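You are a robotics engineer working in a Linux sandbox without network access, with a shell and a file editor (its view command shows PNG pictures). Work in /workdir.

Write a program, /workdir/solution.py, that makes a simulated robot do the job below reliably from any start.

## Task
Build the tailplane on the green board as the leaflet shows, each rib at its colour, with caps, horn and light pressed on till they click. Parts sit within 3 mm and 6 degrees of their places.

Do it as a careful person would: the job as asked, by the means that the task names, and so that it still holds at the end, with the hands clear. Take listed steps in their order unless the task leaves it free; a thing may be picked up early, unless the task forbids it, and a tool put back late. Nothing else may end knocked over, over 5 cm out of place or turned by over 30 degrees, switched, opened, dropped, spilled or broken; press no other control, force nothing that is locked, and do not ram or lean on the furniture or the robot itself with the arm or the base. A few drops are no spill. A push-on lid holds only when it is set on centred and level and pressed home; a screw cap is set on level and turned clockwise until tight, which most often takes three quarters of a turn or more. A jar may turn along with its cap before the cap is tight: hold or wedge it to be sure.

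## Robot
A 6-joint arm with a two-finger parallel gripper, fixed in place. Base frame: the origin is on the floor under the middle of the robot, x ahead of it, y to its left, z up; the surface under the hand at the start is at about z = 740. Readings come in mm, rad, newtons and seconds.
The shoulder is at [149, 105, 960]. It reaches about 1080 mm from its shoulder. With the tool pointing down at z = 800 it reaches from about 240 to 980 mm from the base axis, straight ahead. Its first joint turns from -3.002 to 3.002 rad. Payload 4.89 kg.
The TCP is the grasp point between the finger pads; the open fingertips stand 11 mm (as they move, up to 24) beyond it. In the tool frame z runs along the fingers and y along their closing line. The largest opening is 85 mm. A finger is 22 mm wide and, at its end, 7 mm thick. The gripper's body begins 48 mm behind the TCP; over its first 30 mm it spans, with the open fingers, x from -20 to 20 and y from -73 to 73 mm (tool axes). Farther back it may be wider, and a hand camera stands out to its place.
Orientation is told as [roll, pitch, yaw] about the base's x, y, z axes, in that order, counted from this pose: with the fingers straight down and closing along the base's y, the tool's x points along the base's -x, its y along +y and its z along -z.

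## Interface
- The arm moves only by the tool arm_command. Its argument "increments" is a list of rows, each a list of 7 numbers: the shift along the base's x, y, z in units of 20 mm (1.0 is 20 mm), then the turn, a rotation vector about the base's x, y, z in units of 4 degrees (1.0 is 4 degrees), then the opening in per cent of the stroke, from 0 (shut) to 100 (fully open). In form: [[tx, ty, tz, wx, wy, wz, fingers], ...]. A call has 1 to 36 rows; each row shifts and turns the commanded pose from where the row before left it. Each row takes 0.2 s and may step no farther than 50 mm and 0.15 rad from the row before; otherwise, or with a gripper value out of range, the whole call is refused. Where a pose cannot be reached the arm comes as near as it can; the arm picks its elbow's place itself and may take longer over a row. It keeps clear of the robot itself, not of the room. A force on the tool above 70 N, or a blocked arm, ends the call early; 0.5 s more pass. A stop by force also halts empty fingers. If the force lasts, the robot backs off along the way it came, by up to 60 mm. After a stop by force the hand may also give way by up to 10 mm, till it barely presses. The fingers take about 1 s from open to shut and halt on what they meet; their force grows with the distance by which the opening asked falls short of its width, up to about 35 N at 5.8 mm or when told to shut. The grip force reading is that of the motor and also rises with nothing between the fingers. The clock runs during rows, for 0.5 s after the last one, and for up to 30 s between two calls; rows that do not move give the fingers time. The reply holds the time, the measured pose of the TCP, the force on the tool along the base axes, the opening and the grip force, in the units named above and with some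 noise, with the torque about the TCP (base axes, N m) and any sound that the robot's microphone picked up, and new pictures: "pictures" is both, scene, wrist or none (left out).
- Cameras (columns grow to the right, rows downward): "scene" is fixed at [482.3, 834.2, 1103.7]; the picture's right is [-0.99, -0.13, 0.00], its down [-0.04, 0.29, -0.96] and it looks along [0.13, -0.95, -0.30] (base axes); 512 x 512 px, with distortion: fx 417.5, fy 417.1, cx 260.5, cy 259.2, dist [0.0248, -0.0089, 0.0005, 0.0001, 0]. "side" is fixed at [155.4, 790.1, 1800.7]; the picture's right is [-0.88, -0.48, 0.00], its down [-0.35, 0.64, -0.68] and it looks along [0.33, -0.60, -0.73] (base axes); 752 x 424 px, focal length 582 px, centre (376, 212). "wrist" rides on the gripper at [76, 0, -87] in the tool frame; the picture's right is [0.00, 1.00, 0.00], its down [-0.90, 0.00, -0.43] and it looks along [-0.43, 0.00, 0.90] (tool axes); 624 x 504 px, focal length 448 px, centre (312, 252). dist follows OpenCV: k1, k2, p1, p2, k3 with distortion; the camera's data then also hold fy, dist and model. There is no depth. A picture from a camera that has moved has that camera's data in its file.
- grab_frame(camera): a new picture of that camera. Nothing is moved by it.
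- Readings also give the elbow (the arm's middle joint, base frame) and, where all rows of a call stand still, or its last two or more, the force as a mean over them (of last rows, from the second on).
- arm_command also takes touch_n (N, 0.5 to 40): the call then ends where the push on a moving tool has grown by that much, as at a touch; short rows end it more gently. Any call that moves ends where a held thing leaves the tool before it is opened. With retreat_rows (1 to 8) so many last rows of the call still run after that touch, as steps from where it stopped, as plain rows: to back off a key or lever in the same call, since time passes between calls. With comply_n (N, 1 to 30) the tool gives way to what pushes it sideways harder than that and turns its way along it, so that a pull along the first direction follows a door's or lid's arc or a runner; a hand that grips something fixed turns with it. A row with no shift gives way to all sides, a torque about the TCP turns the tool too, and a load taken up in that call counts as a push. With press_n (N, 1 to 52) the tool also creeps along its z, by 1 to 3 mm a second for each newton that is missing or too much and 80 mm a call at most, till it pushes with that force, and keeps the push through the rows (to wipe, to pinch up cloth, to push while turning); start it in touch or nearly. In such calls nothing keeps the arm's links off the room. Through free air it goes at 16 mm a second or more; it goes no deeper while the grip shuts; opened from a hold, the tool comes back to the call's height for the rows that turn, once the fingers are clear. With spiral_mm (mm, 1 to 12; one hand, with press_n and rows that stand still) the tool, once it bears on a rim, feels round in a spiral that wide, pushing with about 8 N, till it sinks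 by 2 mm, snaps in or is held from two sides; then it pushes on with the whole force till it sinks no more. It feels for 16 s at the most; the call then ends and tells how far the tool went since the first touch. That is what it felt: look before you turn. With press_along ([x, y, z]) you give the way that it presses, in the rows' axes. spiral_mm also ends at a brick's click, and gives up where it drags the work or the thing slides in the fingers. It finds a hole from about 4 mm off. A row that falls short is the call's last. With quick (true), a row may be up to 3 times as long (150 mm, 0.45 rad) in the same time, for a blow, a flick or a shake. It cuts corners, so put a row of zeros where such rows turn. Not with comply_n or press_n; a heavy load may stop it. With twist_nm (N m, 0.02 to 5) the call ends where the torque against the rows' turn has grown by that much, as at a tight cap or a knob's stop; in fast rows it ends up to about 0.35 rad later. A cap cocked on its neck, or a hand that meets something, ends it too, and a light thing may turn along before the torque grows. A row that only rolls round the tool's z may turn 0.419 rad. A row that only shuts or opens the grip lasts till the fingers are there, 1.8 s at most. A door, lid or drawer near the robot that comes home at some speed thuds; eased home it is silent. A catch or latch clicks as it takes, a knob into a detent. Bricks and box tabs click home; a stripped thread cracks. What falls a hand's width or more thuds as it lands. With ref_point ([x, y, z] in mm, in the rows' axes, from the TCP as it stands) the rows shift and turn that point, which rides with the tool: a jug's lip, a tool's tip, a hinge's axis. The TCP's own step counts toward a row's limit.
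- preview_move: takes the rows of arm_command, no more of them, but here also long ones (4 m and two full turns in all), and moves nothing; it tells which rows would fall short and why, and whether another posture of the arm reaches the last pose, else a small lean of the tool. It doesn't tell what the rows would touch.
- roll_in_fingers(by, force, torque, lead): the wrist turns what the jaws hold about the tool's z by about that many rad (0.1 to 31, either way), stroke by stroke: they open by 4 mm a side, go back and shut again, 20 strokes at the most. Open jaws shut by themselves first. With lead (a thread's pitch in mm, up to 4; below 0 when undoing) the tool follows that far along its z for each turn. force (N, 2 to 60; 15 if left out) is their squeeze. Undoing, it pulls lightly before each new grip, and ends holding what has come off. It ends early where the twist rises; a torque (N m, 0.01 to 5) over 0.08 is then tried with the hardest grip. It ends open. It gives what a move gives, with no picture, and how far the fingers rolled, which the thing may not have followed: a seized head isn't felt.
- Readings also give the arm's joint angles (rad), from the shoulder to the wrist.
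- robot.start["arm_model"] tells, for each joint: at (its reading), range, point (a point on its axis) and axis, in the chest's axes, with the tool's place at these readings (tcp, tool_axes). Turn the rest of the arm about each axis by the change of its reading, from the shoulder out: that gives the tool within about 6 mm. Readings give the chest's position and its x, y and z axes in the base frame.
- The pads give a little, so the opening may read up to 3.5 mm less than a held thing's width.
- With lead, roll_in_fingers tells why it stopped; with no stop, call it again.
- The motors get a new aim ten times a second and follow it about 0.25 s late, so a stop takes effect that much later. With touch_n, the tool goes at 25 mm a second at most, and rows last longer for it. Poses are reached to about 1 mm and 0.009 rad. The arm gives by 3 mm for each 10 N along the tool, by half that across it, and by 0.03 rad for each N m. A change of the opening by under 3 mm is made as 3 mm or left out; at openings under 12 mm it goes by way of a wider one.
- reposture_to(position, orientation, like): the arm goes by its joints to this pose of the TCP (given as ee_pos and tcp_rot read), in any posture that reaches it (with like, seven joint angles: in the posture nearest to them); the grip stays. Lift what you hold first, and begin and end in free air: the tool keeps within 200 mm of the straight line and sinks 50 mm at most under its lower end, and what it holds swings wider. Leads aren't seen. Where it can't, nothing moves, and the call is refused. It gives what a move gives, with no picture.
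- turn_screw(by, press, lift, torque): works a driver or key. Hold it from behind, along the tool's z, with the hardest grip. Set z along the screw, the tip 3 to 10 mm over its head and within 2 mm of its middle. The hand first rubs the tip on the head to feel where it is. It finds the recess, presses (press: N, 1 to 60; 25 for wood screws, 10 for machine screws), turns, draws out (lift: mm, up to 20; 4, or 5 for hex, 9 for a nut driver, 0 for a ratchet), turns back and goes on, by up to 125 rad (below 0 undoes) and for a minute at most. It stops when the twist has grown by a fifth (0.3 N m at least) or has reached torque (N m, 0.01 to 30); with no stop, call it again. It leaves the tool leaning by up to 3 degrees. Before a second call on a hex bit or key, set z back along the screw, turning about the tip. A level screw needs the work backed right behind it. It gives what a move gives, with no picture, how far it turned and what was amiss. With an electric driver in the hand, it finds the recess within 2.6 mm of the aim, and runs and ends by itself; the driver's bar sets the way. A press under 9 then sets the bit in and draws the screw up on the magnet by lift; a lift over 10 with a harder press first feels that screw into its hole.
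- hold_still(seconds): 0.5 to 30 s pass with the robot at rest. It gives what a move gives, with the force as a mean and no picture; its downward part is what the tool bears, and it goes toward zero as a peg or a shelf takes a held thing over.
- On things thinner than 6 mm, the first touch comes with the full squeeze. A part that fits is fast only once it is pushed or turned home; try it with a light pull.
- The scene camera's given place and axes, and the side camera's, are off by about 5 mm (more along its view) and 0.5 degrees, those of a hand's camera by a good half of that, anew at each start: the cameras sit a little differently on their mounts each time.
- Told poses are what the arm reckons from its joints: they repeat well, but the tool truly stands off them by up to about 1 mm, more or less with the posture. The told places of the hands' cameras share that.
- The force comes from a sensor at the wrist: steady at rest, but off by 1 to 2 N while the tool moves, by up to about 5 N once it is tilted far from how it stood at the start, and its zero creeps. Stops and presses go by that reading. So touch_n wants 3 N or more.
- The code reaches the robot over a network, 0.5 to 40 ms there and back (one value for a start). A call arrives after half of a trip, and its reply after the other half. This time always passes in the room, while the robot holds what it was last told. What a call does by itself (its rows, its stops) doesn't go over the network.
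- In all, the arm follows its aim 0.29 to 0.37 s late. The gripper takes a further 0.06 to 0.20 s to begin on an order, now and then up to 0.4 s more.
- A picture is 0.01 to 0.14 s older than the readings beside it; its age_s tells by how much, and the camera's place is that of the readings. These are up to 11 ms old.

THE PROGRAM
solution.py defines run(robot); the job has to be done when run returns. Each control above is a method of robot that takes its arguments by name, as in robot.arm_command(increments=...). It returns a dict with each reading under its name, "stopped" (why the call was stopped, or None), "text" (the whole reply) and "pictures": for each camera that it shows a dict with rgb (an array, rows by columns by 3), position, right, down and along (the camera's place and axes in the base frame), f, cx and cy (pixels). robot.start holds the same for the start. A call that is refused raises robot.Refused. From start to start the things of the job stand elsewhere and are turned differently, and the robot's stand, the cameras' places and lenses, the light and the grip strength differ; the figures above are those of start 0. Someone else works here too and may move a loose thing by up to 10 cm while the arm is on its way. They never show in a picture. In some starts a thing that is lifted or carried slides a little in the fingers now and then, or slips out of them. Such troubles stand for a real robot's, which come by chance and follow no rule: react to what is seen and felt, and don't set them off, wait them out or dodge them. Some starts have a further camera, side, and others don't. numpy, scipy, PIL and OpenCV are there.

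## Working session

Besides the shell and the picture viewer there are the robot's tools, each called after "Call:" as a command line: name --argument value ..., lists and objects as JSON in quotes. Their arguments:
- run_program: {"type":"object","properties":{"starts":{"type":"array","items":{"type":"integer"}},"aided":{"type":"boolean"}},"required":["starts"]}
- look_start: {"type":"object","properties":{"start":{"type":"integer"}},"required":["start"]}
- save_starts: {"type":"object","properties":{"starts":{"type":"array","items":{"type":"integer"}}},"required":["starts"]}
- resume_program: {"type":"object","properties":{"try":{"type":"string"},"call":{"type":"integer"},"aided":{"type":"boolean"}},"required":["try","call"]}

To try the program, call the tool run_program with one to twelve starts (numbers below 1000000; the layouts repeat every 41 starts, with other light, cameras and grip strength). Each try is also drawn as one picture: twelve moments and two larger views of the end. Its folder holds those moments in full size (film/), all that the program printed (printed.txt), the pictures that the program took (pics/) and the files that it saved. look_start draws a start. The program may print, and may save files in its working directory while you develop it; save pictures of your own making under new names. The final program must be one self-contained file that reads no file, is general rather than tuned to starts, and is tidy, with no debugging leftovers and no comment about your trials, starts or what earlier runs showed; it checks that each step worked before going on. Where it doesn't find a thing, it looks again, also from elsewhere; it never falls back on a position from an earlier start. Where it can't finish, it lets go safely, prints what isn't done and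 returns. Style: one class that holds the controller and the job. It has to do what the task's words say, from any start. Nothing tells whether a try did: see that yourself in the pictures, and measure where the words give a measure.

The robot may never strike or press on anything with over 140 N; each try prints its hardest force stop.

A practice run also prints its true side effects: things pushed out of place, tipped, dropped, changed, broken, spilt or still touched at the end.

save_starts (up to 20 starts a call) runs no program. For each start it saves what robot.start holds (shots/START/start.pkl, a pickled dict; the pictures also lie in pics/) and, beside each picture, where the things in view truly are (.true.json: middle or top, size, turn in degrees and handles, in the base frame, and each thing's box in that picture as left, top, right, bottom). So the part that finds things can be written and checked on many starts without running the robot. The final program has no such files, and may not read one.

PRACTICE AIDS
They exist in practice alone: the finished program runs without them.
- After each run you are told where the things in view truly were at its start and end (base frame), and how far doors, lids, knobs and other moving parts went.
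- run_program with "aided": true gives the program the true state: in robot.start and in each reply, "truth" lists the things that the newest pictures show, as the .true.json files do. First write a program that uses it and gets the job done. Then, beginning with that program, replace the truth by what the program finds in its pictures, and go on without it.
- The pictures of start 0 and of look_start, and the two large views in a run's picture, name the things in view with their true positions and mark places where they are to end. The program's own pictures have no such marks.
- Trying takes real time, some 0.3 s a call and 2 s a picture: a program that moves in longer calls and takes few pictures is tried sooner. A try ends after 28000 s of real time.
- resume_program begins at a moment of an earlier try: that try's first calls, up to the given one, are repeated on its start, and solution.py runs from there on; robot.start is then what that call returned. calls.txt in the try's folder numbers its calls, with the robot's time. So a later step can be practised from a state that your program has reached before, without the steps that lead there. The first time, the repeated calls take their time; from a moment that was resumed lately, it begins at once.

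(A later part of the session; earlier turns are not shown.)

```bash
cd /workdir; wc -l src/*.py; ls runs | tail -15; cat src/h_builder.py
```

```text
   101 src/a_head.py
   250 src/b_shapes.py
   307 src/c_vision.py
   144 src/d_arm.py
   228 src/e_parts.py
   335 src/f_find.py
   323 src/g_plan.py
   733 src/h_builder.py
  2421 total
027_start16
028_start16
029_start17
029_start23
029_start24
029_start25
029_start27
029_start8
030_start24
031_start19
031_start26
031_start41
031_start42
031_start43
031_start44
# ---------------------------------------------------------------- the job

SURFACE_Z = 740.0
CRUISE_Z = 80.0


class Trouble(Exception):
    """A step did not work out."""


class NoWay(Trouble):
    """The arm has no free way to a pose."""


class NoGrip(Trouble):
    """A part can't be gripped as it lies."""


class TailplaneBuilder:
    """Drives the arm and keeps track of the bench.  All poses in here are in the jig frame."""

    def __init__(self, robot):
        self.robot = robot
        self.jig = pose((0, 0, SURFACE_Z - BENCH_Z))
        self.clicked = False
        self.read(robot.start)
        self.aim, self.opening = self.tool, FULL_OPENING
        self.mount = inv(self.jig @ self.tool) @ View(robot.start["pictures"]["wrist"]).told
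        self.mount_error, self.gains = np.eye(4), np.ones(3)
        self.board = Thing("board", board_shape(), np.eye(4))
        self.holders = Thing("holders", holders_shape(), np.eye(4))
        self.room = Thing("room", room_shape())
        self.leaflet = Thing("leaflet", leaflet_shape())
        self.parts = make_parts()
        self.held = self.in_hand = None
        self.rng = np.random.default_rng(0)

    # ------------------------------------------------------------ moving

    def read(self, reply):
        self.reply = reply
        measured = pose(reply["ee_pos"], rot=Rotation.from_euler("xyz", reply["tcp_rot"]).as_matrix() @ DOWN)
        self.tool = inv(self.jig) @ measured
        self.force = self.jig[:3, :3].T @ reply["force"]
        self.clicked |= bool(re.search(r"heard:.*(snap|click)", reply["text"]))

    @property
    def shoulder(self):
        arm = self.robot.start
        return inv(self.jig) @ pose(np.add(arm["chest position"], arm["arm_model"]["point"][0]))

    def follow(self, path, step=40.0, **guards):
        """Moves the aim through some poses; returns why the arm stopped on the way, or None."""
        poses = [self.aim]
        for goal in path:
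            start = poses[-1]
            change = difference(start, goal)
            count = int(max(np.linalg.norm(change[:3]) / step, np.linalg.norm(change[3:]) / 7.5)) + 1
            poses += [moved(start, change * (i + 1) / count) for i in range(count)]
        for first in range(0, len(poses) - 1, 36):
            chunk = poses[first:first + 37]
            changes = [difference(self.jig @ a, self.jig @ b) for a, b in zip(chunk, chunk[1:])]
            rows = [[*c[:3] / 20, *c[3:] / 4, self.opening / FULL_OPENING * 100] for c in changes]
            try:
                self.read(self.robot.arm_command(increments=np.array(rows).tolist(), **guards))
            except self.robot.Refused as refusal:
                raise Trouble(f"a move was refused ({refusal})") from refusal
            stopped = self.reply["stopped"] or ("out of reach" if "out of reach" in self.reply["text"] else None)
            self.aim = chunk[-1]
            if stopped:
                self.aim = nearest_on(chunk, self.tool) if "row's line" in stopped else self.tool
            if self.held is not None and (self.reply["width"] < 1.5 or "left the tool" in (stopped or "")):
                part, self.held = self.held, None
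                row = np.argmin([np.linalg.norm((t - self.tool)[:3, 3]) for t in chunk])
                part.lose(chunk[max(row - 2, 0)] @ self.in_hand)
                raise Trouble(f"the {part.name} slipped out of the fingers")
            if stopped:
                return stopped
        return None

    def settle(self, goal, reach=0.0):
        """Goes to a pose in free air and trims the aim till points that far off are near their places."""
        for _ in range(3):
            if self.follow([goal, goal]):
                raise Trouble("the hand met something")
            error = difference(goal, self.tool)
            if np.abs(error[:3]).max() < 0.65 and np.abs(error[3:]).max() < max(0.3, np.degrees(0.6 / (reach + 35))):
                return
            self.aim = moved(self.aim, error * np.where(np.abs(error) > [1.2] * 3 + [0.6] * 3, 1, 0.6))
        self.aim = goal

    def obstacles(self, *without):
        things = [self.board, self.holders, self.room, self.leaflet, *self.parts]
        return np.vstack([apply(t.pose, t.shape.skin) for t in things
                          if t.pose is not None and t is not self.held and t not in without])

    def is_free(self, tool, points):
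        """Whether arm, hand and what it holds keep well away from some points in this pose."""
        posture = Posture(tool, self.shoulder)
        if not posture.reachable or arm_gap(posture, points) < 0 or hand_gap(tool, self.opening, points) < 8:
            return False
        if self.held is None:
            return True
        local, shape = apply(inv(tool @ self.in_hand), points), self.held.shape
        return not np.any(np.all((local > shape.low - 10) & (local < shape.high + 10), axis=1))

    @property
    def cruise(self):
        """A height at which the hand passes over all the parts."""
        return max([CRUISE_Z] + [apply(part.pose, part.shape.corners)[:, 2].max() + 16
                                 for part in self.parts if part.pose is not None and part is not self.held])

    def raised(self, tool, height=None):
        """The pose lifted till neither the hand nor what it holds reaches below a height."""
        height = self.cruise if height is None else height
        corners = hand_corners(min(self.opening, 11))
        if self.held is not None:
            corners = np.vstack([corners, apply(self.in_hand, self.held.shape.corners)])
        return shifted(tool, Z * max(0, height - apply(tool, corners)[:, 2].min()))

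    def skimming(self, path):
        """A path with the held part no higher than it takes to pass over what is near, so that it can't fall far."""
        points, tops = self.obstacles()[::3], []
        own = np.vstack([hand_corners(self.reply["width"]), apply(self.in_hand, self.held.shape.points[::4])])
        for tool in path:
            outline = apply(tool, own)
            outline = outline[outline[:, 2] < outline[:, 2].min() + 50, :2]
            near = KDTree(outline).query(points[:, :2], distance_upper_bound=35)[0] < 35
            tops.append(points[near, 2].max(initial=BENCH_Z))
        heights = np.minimum(maximum_filter1d(tops, 3) + 15 + 0.02 * self.held.shape.length, self.cruise)
        low = [self.raised(shifted(tool, -500 * Z), height) for tool, height in zip(path, heights)]
        low[0] = shifted(low[0], Z * max(0, (self.aim - low[0])[2, 3]))
        return low[:1] * 2 + low[:-1] + path[-1:]

    def route(self, goal):
        """A way up, across and down that keeps clear of the tall things."""
        points, cruise = self.obstacles(), self.cruise
        points = points[points[:, 2] > CRUISE_Z - 20]
        ends = np.array([self.raised(t) for t in (self.aim, goal)])

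        def drawn_in(tool, by):
            return shifted(tool, -by * unit(out_to(self.shoulder, tool[:3, 3])))

        def is_free(tool):
            return np.linalg.norm((ends - tool)[:, :3, 3], axis=1).min() < 25 or self.is_free(tool, points)

        for higher, nearer in ((0, 0), (0, 60), (60, 0), (60, 60), (0, 140), (140, 60), (140, 140), (260, 140)):
            ways = [self.raised(drawn_in(t, nearer), cruise + higher) for t in ends]
            stops = [ends[0], *ways, ends[1]] if higher or nearer else ends
            path = [ends[0]] + [t for a, b in zip(stops, stops[1:]) for t in sweep(a, b, self.shoulder)]
            if all(map(is_free, path)):
                low = path if higher or self.held is None else self.skimming(path)
                return (low if low is path or all(map(is_free, low[3:])) else path) + [goal]
        raise NoWay("there is no free way")

    def travel(self, goal):
        stopped = self.follow(self.route(goal) + [goal])
        if stopped:
            raise NoWay(f"the arm was stopped on its way ({stopped})")
        self.aim = self.tool

    def rise(self):
        self.follow([self.raised(self.aim)] * 2, step=25)

    def set_opening(self, opening):
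        self.opening = np.clip(opening, 0, FULL_OPENING)
        self.follow([self.aim])

    # ------------------------------------------------------------ seeing

    def take_view(self):
        view = View(self.robot.grab_frame(camera="wrist")["pictures"]["wrist"])
        view.camera = inv(self.jig) @ view.told @ self.mount_error
        view.balance(self.gains)
        fingers = finger_shape(round(2 * self.reply["width"]) / 2)
        hand = Canvas(view).draw(fingers, inv(self.mount @ self.mount_error), HAND).owner == HAND
        view.hand = cv2.dilate(np.uint8(hand), np.ones((5, 5))) > 0
        return view

    def look_at(self, target, distance, swing=0.0, tilt=0.0):
        """A list with a view of a point from about that distance, or none if there is no room.

        The tool is swung about the vertical and tilted outward by about the given angles.
        """
        points = self.obstacles()
        outward = heading(out_to(self.shoulder, target))
        self.opening = FULL_OPENING
        for farther, tilted, swung in itertools.product((0, 70, 150), (0, 12, -12, 24), (0, 30, -30, 60)):
            rot = turn(Z, outward + swing + swung) @ turn(Y, -tilt - tilted) @ DOWN
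            tool = pose(target - rot @ apply(self.mount, Z * (distance + farther)), rot=rot)
            if self.is_free(tool, points) and self.raised(tool)[2, 3] < tool[2, 3] + 1:
                with contextlib.suppress(Trouble):
                    self.travel(tool)
                    return [self.take_view()]
        return []

    def look_round(self, target, distance):
        """Views of a spot from three sides and from above."""
        return [view for swing, tilt in ((-120, 5), (0, 10), (0, -22), (120, 5))
                for view in self.look_at(target, distance, swing, tilt)]

    def survey(self):
        """Views of the whole bench."""
        spots = [(x, -130) for x in (-370, -120, 130, 370)] + [(540, -20)]
        spots += [(x, 130) for x in (390, 130, -130, -370)]
        return [view for x, y in spots for view in self.look_at(np.array([x, y, BENCH_Z]), 400, tilt=-12)]

    def scenes(self, views, *without):
        """The views, each with a depth picture of all that is known to stand on the bench."""
        things = [t for t in (self.board, self.holders, self.leaflet, *self.parts)
                  if t.pose is not None and t is not self.held and t not in without]
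        scenes = [(view, Canvas(view)) for view in views]
        for (view, canvas), (owner, thing) in itertools.product(scenes, enumerate(things)):
            canvas.draw(thing.shape, inv(view.camera) @ thing.pose, owner)
        return scenes

    def move_jig(self, by, views=()):
        """Moves the jig frame, while the arm and the given views stay where they are."""
        self.jig = self.jig @ by
        self.tool, self.aim = inv(by) @ self.tool, inv(by) @ self.aim
        for view in views:
            view.camera = inv(self.jig) @ view.told @ self.mount_error

    def find_board(self):
        """Puts the jig frame roughly on the green board."""
        views = [View(picture) for picture in self.robot.start["pictures"].values()]
        for view in views:
            view.balance(grey_gains(view.rgb.reshape(-1, 3)))
        self.move_jig(np.eye(4), views)
        axis, outward = self.shoulder[:3, 3] * (1, 1, 0), unit(out_to(self.shoulder, self.tool[:3, 3]))
        guess, _ = spot_board(views, axis)
        targets = [guess[:3, 3]] + [axis + 720 * turn(Z, side) @ outward for side in (0, -35, 35, -70, 70)]
        for target in targets:
            self.follow([self.raised(self.aim, 310)])
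            views = self.look_at(target, 490)
            found, share = spot_board(views, axis)
            if share > 0.2 and np.linalg.norm(found[:3, 3] - target) > 60:
                views += self.look_at(found[:3, 3], 490)
                found, share = spot_board(views, axis)
            if share > 0.5:
                self.move_jig(found, views)
                self.gains = grey_gains(np.vstack([bench_colours(view) for view in views]))
                match = align(self.board.shape, [(v, Canvas(v)) for v in views],
                              lambda x, view: inv(view.camera) @ twist(x), (10, 10, 2, 0.1, 0.1, 3),
                              {0: 15, 1: 15, 5: 4})
                self.move_jig(twist(match.x * (1, 1, 1, 0, 0, 1)), views)
                self.room.pose = np.eye(4)
                return views
        raise Trouble("the green board is nowhere to be seen")

    def calibrate(self, views):
        """Fits the jig frame and the wrist camera's mounting to views of the board."""
        sigma = (3, 3, 2, 0.01, 0.01, 1, 3, 3, 3, 0.4, 0.4, 0.4)
        for view in views:
            view.balance(self.gains)
        scenes = []
        for view in views:
            seen = align(self.board.shape, [(view, Canvas(view))], lambda x, v: inv(v.camera) @ twist(x),
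                         (4, 4, 2, 0.3, 0.3, 1), {0: 9, 1: 9, 5: 1.5})
            scenes.append((view, inv(view.camera) @ twist(seen.x)))
        marks = self.board.shape.points[::40]

        def place(x, view):
            return inv(view.camera @ twist(x[6:])) @ twist(x[:6])

        def misses(x):
            errors = [(v.pixels(apply(place(x, v), marks)) - v.pixels(apply(seen, marks))).ravel()
                      for v, seen in scenes]
            return np.r_[np.concatenate(errors) / 5, x / sigma]

        start = least_squares(misses, np.zeros(12), loss="soft_l1", f_scale=0.5).x
        match = align(self.board.shape, [(v, Canvas(v)) for v in views], place, sigma, start=start, rounds=5)
        self.mount_error = self.mount_error @ twist(match.x[6:])
        self.move_jig(twist(match.x[:6] * (1, 1, 1, 0, 0, 1)), views)
        return match

    def locate(self, part, views, window=(BENCH_X, BENCH_Y), anyhow=False):
        """Looks for a part in its holders, upright on the bench, lying, and if need be in any pose."""
        if not views:
            return 0.0
        scenes = self.scenes(views, part)
        others = [other for other in self.parts if other is not part and other.pose is not None]
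        homes = [h for h in part.homes if all(np.linalg.norm((h - other.pose)[:3, 3]) > 8 for other in others)]
        homes += [] if part.pose is None else [part.pose]
        best = max((sight(part.shape, home, scenes, level(3, 1.5)) for home in homes),
                   key=lambda s: s.merit, default=Sighting(None))
        for rests, lead in ((part.rests[:1], 1.15), (part.rests[1:], 1.15 if anyhow else 1.4)):
< truncated lines 313-458 >
...)
        if plan.cost < 20:
            return plan
        aloft = shifted(part.pose, 150 * Z - 200 * unit(out_to(self.shoulder, part.pose[:3, 3])))
        if plan_carry(part, part.pose, aloft, points, self.shoulder, False).grip:
            plans = [plan_chain(part, self.stages(part, part.rests), points, self.shoulder)]
            if not plans[0].grip:
                plans += [plan_to_wall(part, wall, side, points, self.shoulder) for wall in part.walls for side in (0, 180)]
            plan = min(plans, key=lambda plan: plan.cost)
        if not plan.grip and not overreach(apply(part.pose, part.shape.middle), self.shoulder):
            plan = plan_pinch(part, points, self.shoulder, self.rng)
        if not plan.grip:
            raise NoGrip(f"there is no way to grip the {part.name}")
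        return plan

    # ------------------------------------------------------------ handling

    def take(self, part):
        """Looks closely at a part, grips it and lifts it; returns the plan that it follows."""
        for _ in range(3):
            plan, before = self.next_carry(part), part.pose
            grasp = part.pose @ plan.hold
            self.opening = plan.opening
            above = self.raised(shifted(grasp, 50 * Z))
            behind = self.raised(grasp @ pose(-Z * min((above - grasp)[2, 3] / -grasp[2, 2], 150)))
            self.travel(behind if self.is_free(behind, self.obstacles()) else above)
            self.confirm(part, self.take_view())
            if part.shape.distance(before, part.pose) < 3:
                break
        grasp = part.pose @ plan.hold
        ready, deepest = stand_off(grasp), grasp @ pose(Z * plan.grip.sink)
        self.follow([shifted(ready, Z * (self.aim - ready)[2, 3]), shifted(ready, 40 * Z)])
        self.settle(shifted(ready, 40 * Z))
        if self.follow([ready, deepest, deepest], step=5, touch_n=7) and self.tool[2, 3] > grasp[2, 3] + 1.5:
            part.lose(part.pose)
            raise Trouble(f"the fingers met something beside the {part.name}")
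        error = untwist(inv(self.tool) @ grasp)
        self.set_opening(0.0)
        least, most = (0, plan.grip.width + 4) if plan.goal is None else plan.grip.width + np.array([-4.5, 2.5])
        if not max(least, 1.5) < self.reply["width"] < most:
            self.set_opening(plan.opening)
            self.follow([ready])
            part.lose(part.pose)
            raise Trouble(f"the fingers missed the {part.name}")
        self.held, self.in_hand = part, twist(error * (1, 0, 1, 0, 1, 0)) @ inv(plan.hold)
        self.follow([shifted(self.aim, 14 * Z)], step=7)
        return plan

    def lower(self, goal, drop):
        """Lowers the held part till it is drop above its goal; returns by how much it falls short.

        Where a chamfer pushes the part aside, the hand gives way.
        """
        tool = goal @ inv(self.in_hand)
        above = shifted(tool, Z * (self.held.entry + 5))
        self.follow([shifted(above, Z * (self.aim - above)[2, 3]), above])
        self.settle(above, np.linalg.norm(apply(self.in_hand, self.held.shape.corners), axis=1).max())
        idle, depth, pushed = self.force, tool[2, 3] + drop, False
        for attempt in range(14):
            push = self.force - idle
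            if attempt == 0 or (pushed and np.linalg.norm(push) < 2.5):
                self.follow([shifted(self.aim, Z * (depth - (0 if drop else 1.5) - self.aim[2, 3]))] * 2,
                            step=3.5, touch_n=9)
                pushed = False
            else:
                aside = np.clip(push[:2] / 5, -1.2, 1.2) * (np.abs(push[:2]) > 1.5)
                if push[2] > 14 and not aside.any():
                    break
                self.follow([shifted(self.aim, np.r_[aside, -2.0 * (push[2] < 14)])] * 2)
                pushed = True
            if self.tool[2, 3] - depth < 1.3:
                break
        return self.tool[2, 3] - depth

    def feel_in(self):
        """Feels round for the way in with a part that has come down on a rim; returns how far it sank."""
        height = self.tool[2, 3]
        self.follow([shifted(self.tool, 0.5 * Z)] * 2)
        self.follow([self.aim] * 3, press_n=10, press_along=[0, 0, -1], spiral_mm=4.5)
        self.aim = self.tool
        return height - self.tool[2, 3]

    def push(self, forces):
        """Pushes straight down with growing forces till something clicks."""
        for force in forces:
            if not self.clicked:
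                self.follow([self.aim] * 7, press_n=force, press_along=[0, 0, -1])
                self.aim = shifted(self.tool, -Z * force / 2.6)
        self.follow([shifted(self.tool, Z)])
        self.aim = self.tool

    def let_go(self, opening, place):
        self.held.pose, self.held = place, None
        self.set_opening(opening)
        self.follow([stand_off(self.aim)] + [self.raised(stand_off(self.aim))] * 2, step=25)

    def put(self, plan):
        """Carries the held part to the goal of its plan, sets it in and lets go."""
        part = self.held
        self.clicked = False
        most = harmless_drop(part, plan.goal, plan.seating)
        site = Site(part.shape, plan.goal, self.obstacles(), self.shoulder, RELEASE_MARGINS, most + 2 * (most > 0) + plan.grip.sink)
        for attempt in range(3):
            hover = shifted(plan.goal, Y * 14 * (part.shape.length > 250))
            self.travel(self.raised(hover @ inv(self.in_hand)))
            view = self.take_view()
            self.gauge(view)
            off_centre = apply(self.in_hand, plan.hold[:3, 3])[1]
            tool = plan.goal @ inv(self.in_hand) @ pose(Y * off_centre)
            (cost,), (opening,), (drop,) = site.stances(tool[None], plan.grip.width)
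            if cost == np.inf or not site.admits(tool):
                raise Trouble(f"the {part.name} sits badly in the fingers")
            goal = self.offset_seen(part.carrier or self.board, view) @ plan.goal if plan.seating else plan.goal
            short, halfway = self.lower(goal, drop), (part.entry + part.catch - drop) / 2
            if plan.seating and short > halfway and (attempt or part.carrier):
                short -= self.feel_in()
            if short < (halfway if part.carrier else 1.8 + 2 * attempt) or self.clicked or not plan.seating:
                break
        else:
            raise Trouble(f"the {part.name} does not go in")
        pressed = plan.seating and part.carrier is not None
        if pressed and not drop:
            self.push([22])
        self.let_go(opening + self.reply["width"] - plan.grip.width, plan.goal)
        if pressed and not self.clicked:
            self.tamp(part, (25, 38, 51))
        if pressed and not self.clicked:
            raise Trouble(f"the {part.name} has not clicked")
        part.placed = plan.seating

    def tamp(self, part, forces):
        """Presses a part down with the shut fingers."""
        crown = apply(part.pose, part.crown)
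        tools = np.array([pose(crown + Z * fingertip(0), rot=turn(Z, yaw) @ DOWN) for yaw in range(0, 360, 30)])
        site = Site(part.shape, part.pose, self.obstacles(part), self.shoulder, RELEASE_MARGINS)
        room = np.minimum(site.others.spare(tools, 0.0)[:, 3], 6)
        tool = tools[np.argmin(posture_costs(tools, 0.0, self.shoulder) - room)]
        self.opening = 0.0
        self.travel(shifted(tool, 25 * Z))
        self.settle(shifted(tool, 14 * Z))
        self.follow([shifted(tool, -4 * Z)] * 2, step=3, touch_n=5)
        self.push(forces)
        self.rise()

    def stand_up(self, part, wall):
        """Pushes a flat part against a wall with one fingertip and rolls it upright there."""
        thickness, height = np.ptp(part.shape.corners, axis=0)[1:]
        tool, away = roll_start(part, part.pose, wall, self.shoulder), wall.foot[:3, 1]
        start = shifted(tool, away * (wall.gap + 4))
        part.lose(part.pose)
        self.opening = FULL_OPENING
        self.travel(shifted(start, 35 * Z))
        self.settle(shifted(start, 20 * Z))
        if self.follow([start, start], step=5, touch_n=7) and self.tool[2, 3] > start[2, 3] + 2:
            raise Trouble(f"the fingers met something beside the {part.name}")
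        self.follow([shifted(tool, -4 * away)] * 2, step=3, touch_n=7)
        radius, corner = height - ROLL_PRELOAD - ROLL_GAP, shifted(self.tool, -away * height - Z * ROLL_GAP)
        arc = [shifted(corner, away * (radius * np.cos(a) + (thickness - ROLL_GAP) * np.sin(a))
                       + Z * (radius * np.sin(a) + ROLL_GAP * np.cos(a))) for a in np.radians(np.linspace(0, 87, 22))]
        self.follow(arc[:1] + arc + arc[-1:] + [shifted(arc[-1], 8 * Z)], step=3)
        self.rise()

    def roll_over(self):
        """Turns the held bar on to its next side."""
        part, opening = self.held, self.reply["width"] + 11
        for place in tipping_places(part, self.in_hand, opening, self.obstacles(), self.shoulder)[:8]:
            with contextlib.suppress(NoWay):
                self.travel(self.raised(place @ inv(self.in_hand), 35))
                self.gauge(self.take_view())
                tool = place @ inv(self.in_hand)
                self.settle(shifted(tool, 12 * Z))
                self.follow([tool, tool], step=4, touch_n=4)
                self.let_go(opening, place)
                return part.lose(place)
        raise Trouble(f"there is no room to roll the {part.name} over")

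    def shove(self, part):
        """Pushes a part a little way into the open with the shut fingers, or drags it by its top."""
        plan = plan_shove(part, self.obstacles(part), self.shoulder, self.rng)
        if plan is None:
            raise Trouble(f"the {part.name} is out of reach")
        tool, stroke = plan
        part.lose(shifted(part.pose, stroke / 2))
        self.opening = 0.0
        self.travel(shifted(tool, 45 * Z))
        self.settle(shifted(tool, 40 * Z))
        if self.follow([tool, tool], step=5, touch_n=4):
            tool = shifted(self.tool, -1.5 * Z)
        self.follow([tool, shifted(tool, stroke), shifted(tool, stroke)], step=5, touch_n=14)
        self.follow([shifted(self.tool, Z - 3 * unit(stroke))])
        self.rise()

    def set_aside(self):
        """Puts the held part down on the bare bench, tilted so that it settles well, or else where it came from."""
        part, width = self.held, self.reply["width"]
        self.rise()
        place = self.tool @ self.in_hand
        places = [pose(rot=turn(X, tilt) @ turn(Z, -heading(place[:, 0]))) @ place for tilt in (0, -20, 20, -42, 42)]
        place = min(places[:1] + [p for p in places if lean(p @ inv(self.in_hand)) < 50], key=part.falls_to)
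        place = shifted(place, Z * (BENCH_Z - apply(place, part.shape.corners)[:, 2].min()))
        tools = np.reshape(self.stages(part, [place]), (-1, 4, 4)) @ inv(self.in_hand)
        costs = (posture_costs(tools, width, self.shoulder, 30) + 0.6 * np.arange(len(tools))
                 + 0.02 * np.linalg.norm((tools - self.tool)[:, :3, 3], axis=1))
        roomy = [tool for tool in tools[np.argsort(costs)[:np.isfinite(costs).sum()]]
                 if hand_gap(self.raised(tool, BENCH_Z + 4), min(width + 14, FULL_OPENING), self.obstacles()) > 3]
        for tool in roomy + [part.pose @ inv(self.in_hand)]:
            with contextlib.suppress(NoWay):
                self.travel(self.raised(shifted(tool, 25 * Z), 20))
                break
        self.follow([shifted(self.aim, -Z * (self.aim[2, 3] - BENCH_Z))], step=4, touch_n=4)
        self.let_go(width + 14, self.tool @ self.in_hand)
        part.lose(part.pose)

    # ------------------------------------------------------------ the job

    def prepare(self):
        """Finds the board, the leaflet's stand and the parts."""
        views = self.find_board()
        for x, distance, swing, tilt in ((0, 330, 0, -25), (-60, 260, 75, 0), (60, 260, -75, 0), (0, 250, 0, 15)):
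            views += self.look_at(x * X, distance, swing, tilt)
        self.calibrate(views)
        views += self.survey()
        leaflet = spot_leaflet(self.leaflet.shape, self.scenes(views))
        if leaflet.support < 0.25:
            views += [view for x in (-250, 0, 250) for view in self.look_at(np.array([x, 150, BENCH_Z]), 480, tilt=-12)]
            leaflet = spot_leaflet(self.leaflet.shape, self.scenes(views))
        self.leaflet.pose = leaflet.pose
        for part in sorted(self.parts, key=lambda part: part.name == "root block"):
            self.locate(part, views)

    def carry(self, part):
        """Brings a part to its seat or, failing that, to where it is easier to get at."""
        if part.pose is None:
            self.find_again(part)
        try:
            plan = self.take(part)
        except NoGrip:
            return self.shove(part)
        if plan.goal is None:
            return self.set_aside()
        if part.trestles and self.reply["width"] > plan.grip.width + 0.45:
            return self.roll_over()
        try:
            self.put(plan)
        finally:
            if self.held is not None:
                part.failed_holds += (plan.hold,)
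        if plan.wall:
            self.stand_up(part, plan.wall)

    def attempt(self, action, *things):
        """Tries something and tells whether it went well; if not, the hand is emptied and lifted."""
        try:
            action(*things)
            return True
        except Trouble as trouble:
            print(f"Trouble: {trouble}.")
        self.clear_hand()
        return False

    def clear_hand(self):
        with contextlib.suppress(Trouble):
            if self.held is not None:
                self.set_aside()
        self.rise()

    def mount_part(self, part):
        """Carries a part till it is in its seat or has given trouble too often."""
        troubles = 0
        for _ in range(14):
            if part.placed or troubles > 5:
                return
            troubles += not self.attempt(self.carry, part)

    def build(self):
        self.prepare()
        for step in sorted({part.step for part in self.parts}):
            due = [part for part in self.parts if part.step <= step]
            for tolerance in (3.0, 4.0, 5.0):
                for part in due:
                    self.mount_part(part)
                self.check(due, step, tolerance)
                if all(part.placed for part in due):
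                    break
            else:
                raise Trouble(f"step {step} of the leaflet could not be finished")

    def run(self):
        try:
            self.build()
        except Trouble as trouble:
            print(f"Stopped: {trouble}.")
        finally:
            missing = [part.name for part in self.parts if not part.placed]
            print(f"Not in place: {', '.join(missing)}." if missing else "The tailplane is built.")
            self.clear_hand()
            self.follow([self.raised(self.aim, 200)])


def run(robot):
    TailplaneBuilder(robot).run()
```

```bash
cd /workdir; sed -n 310,462p src/h_builder.py
```

```text
            merit = self.locate(part, views + self.survey(), anyhow=True)
        if part.pose is not None and (merit < 0.6 or length < 60):
            spot = apply(part.pose, part.shape.middle)
            merit = self.locate(part, self.look_round(spot, 170 + 0.5 * length), around(spot, 30 + 0.5 * length), True)
        if part.pose is None or (merit < 0.45 and length < 60):
            part.pose = None
            raise Trouble(f"the {part.name} is nowhere to be seen")

    def review(self, views, spot):
        """Refits the loose parts near a spot, and looks for those that have gone."""
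        for part in self.parts:
            if part.placed or part.pose is None or np.linalg.norm(
                    (apply(part.pose, part.shape.points) - spot)[:, :2], axis=1).min() > 110:
                continue
            seen = sight(part.shape, part.pose, self.scenes(views, part), level(4, 2))
            if seen.merit > 0.3:
                part.pose = seen.pose
            else:
                part.lose(part.pose)
                self.locate(part, views)

    def confirm(self, part, view):
        """Refits a loose part in a close view, and gives it up for lost if it is not there."""
        seen = sight(part.shape, part.pose, self.scenes([view], part), level(4, 0 if len(part.turns) > 2 else 3))
        if seen.merit < 0.27:
            part.lose(part.pose)
            raise Trouble(f"the {part.name} is not where it was")
        part.pose = seen.pose

    def gauge(self, view):
        """Fits the pose of the held part between the fingers, where it may have sunk or swung."""
        shape, scenes = self.held.shape, self.scenes([view])
        pads = pose(Z * (fingertip(self.reply["width"]) - 7))
        camera, local = inv(view.camera) @ self.tool @ pads, inv(pads) @ self.in_hand
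        down = -self.tool[2, :3] * (1, 0, 1)
        trials = [(0.04, 0, (0.8, 0.5, 0.5, 0.5, 0.3, 0.8), {0: 1.5, 1: 1, 5: 1.5})]
        trials += [(0.0, sunk, (0.8 + 3 * abs(down[0]), 0.4, 3, 0.7, 3, 0.7), {0: 1.5, 2: 2.5, 4: 4}) for sunk in (1.5, 5)]
        trials += [(-0.04, 1.5, (2, 0.7, 3, 1, 3, 1), {0: 3, 1: 1, 2: 4, 4: 4, 5: 1.5}),
                   (-0.2, 4, (6, 0.5, 6, 1, 10, 1), {0: 12, 2: 10, 4: 20})]
        best = None
        for favour, sunk, sigma, ranges in trials:
            match = align(shape, scenes, lambda x, _: camera @ twist(x) @ local, sigma, ranges,
                          np.r_[sunk * down, 0, 0, 0], rounds=4)
            doubt = max(0, -1.5 - match.x[:3] @ down) + 2 * max(0, match.spread[0] - 1)
            if best is None or match.support + favour - 0.1 * doubt > best[0]:
                best = match.support + favour - 0.1 * doubt, match
        self.in_hand = pads @ twist(best[1].x) @ local
        return best[1]

    def offset_seen(self, thing, view):
        """How far a thing seems to lie off its pose in a view with the held part."""
        scenes = self.scenes([view], thing)
        scenes[0][1].draw(self.held.shape, inv(view.camera) @ self.tool @ self.in_hand, HAND)
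        seen = sight(thing.shape, thing.pose, scenes, (), sigma=(1, 1, 0.2, 0.05, 0.05, 0.3))
        return seen.pose @ inv(thing.pose) if seen.support > 0.4 else np.eye(4)

    def misfit(self, part, views, limit):
        """Measures a part that should be in its seat; returns how far it is off, a degree counting 0.5 mm."""
        scenes = self.scenes(views, part)
        seat = min((part.target @ pose(yaw=yaw) for yaw in part.turns), key=lambda s: part.shape.distance(s, part.pose))
        flush = sight(part.shape, seat, scenes, level(1.5, 1), (1, 1, 0.4, 1.5, 0.3, 1.5))
        ranges = 3, 0, 4, 0, 800 / (part.shape.length + 40)
        proud = max((sight(part.shape, shifted(seat, Z * up), scenes, ranges, (3, 3, 4, 3, 3, 3)) for up in (3, 9)),
                    key=lambda s: s.merit)
        seen = proud if proud.merit > flush.merit + 0.06 else flush
        if seen.merit < 0.25:
            return np.inf
        ends = [part.shape.middle + side * X * np.ptp(part.shape.corners[:, 0]) / 2 for side in (-1, 1)]
        off = max(*np.linalg.norm(apply(seen.pose, ends) - apply(seat, ends), axis=1),
                  0.5 * np.linalg.norm(difference(seat, seen.pose)[3:]))
        part.pose = seat if off < 1.5 else flush.pose if off < limit else seen.pose
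        return off

    def check(self, parts, step, tolerance):
        """Looks whether some parts are in their seats, closely where in doubt, and presses home what stands proud.

        The parts of earlier steps are half hidden, so they are measured less well and given more leeway.
        """
        views = [view for x, swing in ((-70, 75), (0, 0), (70, -75))
                 for view in self.look_at(np.array([x, -10, 20]), 290, swing, 5)]
        for part in parts:
            limit = tolerance if part.step == step else 6.5
            if not part.placed or part.carrier or self.misfit(part, views, limit) < limit - 0.5:
                continue
            for pressed in (False, True):
                closer = self.look_round(apply(part.seat, part.shape.middle), 170 + 0.3 * part.shape.length)
                off = self.misfit(part, closer, limit)
                if pressed or not limit < off < 12:
                    break
                self.attempt(self.tamp, part, [10])
            part.placed = off < limit
            if off == np.inf:
                part.lose(part.seat)

    # ------------------------------------------------------------ planning

    def stages(self, part, rests):
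        """Poses on the bare bench, within easy reach, where a part may be put down; the roomiest first."""
        cell, low = 4.0, np.array([BENCH_X[0], BENCH_Y[0]])
        bare = np.ones((int(np.ptp(BENCH_X) / cell), int(np.ptp(BENCH_Y) / cell)), np.uint8)
        last = np.array(bare.shape) - 1
        bare[tuple(np.clip((self.obstacles(part)[:, :2] - low) // cell, 0, last).astype(int).T)] = 0
        room = np.pad(cv2.distanceTransform(bare, cv2.DIST_L2, 5)[9:-9, 9:-9], 9) * cell
        spots = np.argwhere(bare[::3, ::3]) * 3
        off_reach = np.abs(np.hypot(*(low + spots * cell - self.shoulder[:2, 3]).T) - 600)
        spots, off_reach = spots[off_reach < 200], off_reach[off_reach < 200]
        stages = []
        for rest, yaw in itertools.product(rests, (0, 90, 180, 270)):
            rest = pose(yaw=yaw) @ rest
            rest = shifted(rest, -apply(rest, part.shape.middle) * (1, 1, 0))
            outline = np.unique(apply(rest, part.shape.points)[:, :2] // (2 * cell), axis=0).astype(int) * 2 + 1
            least = room[tuple(np.clip(spots[:, None] + outline, 0, last).T)].min(0)
            worth = (least > 12) * np.minimum(least, 120) * (1 - off_reach / 400)
            for _ in range(3):
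                if worth.any():
                    spot = spots[worth.argmax()]
                    stages.append((worth.max(), shifted(rest, np.r_[low + spot * cell, 0])))
                    worth[np.linalg.norm(spots - spot, axis=1) * cell < 200] = 0
        return [stage for _, stage in sorted(stages, key=lambda stage: -stage[0])]

    def next_carry(self, part):
        """The plan that takes a part to its seat, or to where it can be gripped better."""
        points = self.obstacles(part)
        plan = plan_carry(part, part.pose, part.target, points, self.shoulder, True)
        if plan.cost < 20:
            return plan
        aloft = shifted(part.pose, 150 * Z - 200 * unit(out_to(self.shoulder, part.pose[:3, 3])))
        if plan_carry(part, part.pose, aloft, points, self.shoulder, False).grip:
            plans = [plan_chain(part, self.stages(part, part.rests), points, self.shoulder)]
            if not plans[0].grip:
                plans += [plan_to_wall(part, wall, side, points, self.shoulder) for wall in part.walls for side in (0, 180)]
            plan = min(plans, key=lambda plan: plan.cost)
        if not plan.grip and not overreach(apply(part.pose, part.shape.middle), self.shoulder):
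            plan = plan_pinch(part, points, self.shoulder, self.rng)
        if not plan.grip:
            raise NoGrip(f"there is no way to grip the {part.name}")
        return plan

    # ------------------------------------------------------------ handling

    def take(self, part):
        """Looks closely at a part, grips it and lifts it; returns the plan that it follows."""
        for _ in range(3):
            plan, before = self.next_carry(part), part.pose
            grasp = part.pose @ plan.hold
            self.opening = plan.opening
            above = self.raised(shifted(grasp, 50 * Z))
            behind = self.raised(grasp @ pose(-Z * min((above - grasp)[2, 3] / -grasp[2, 2], 150)))
            self.travel(behind if self.is_free(behind, self.obstacles()) else above)
            self.confirm(part, self.take_view())
            if part.shape.distance(before, part.pose) < 3:
                break
        grasp = part.pose @ plan.hold
```

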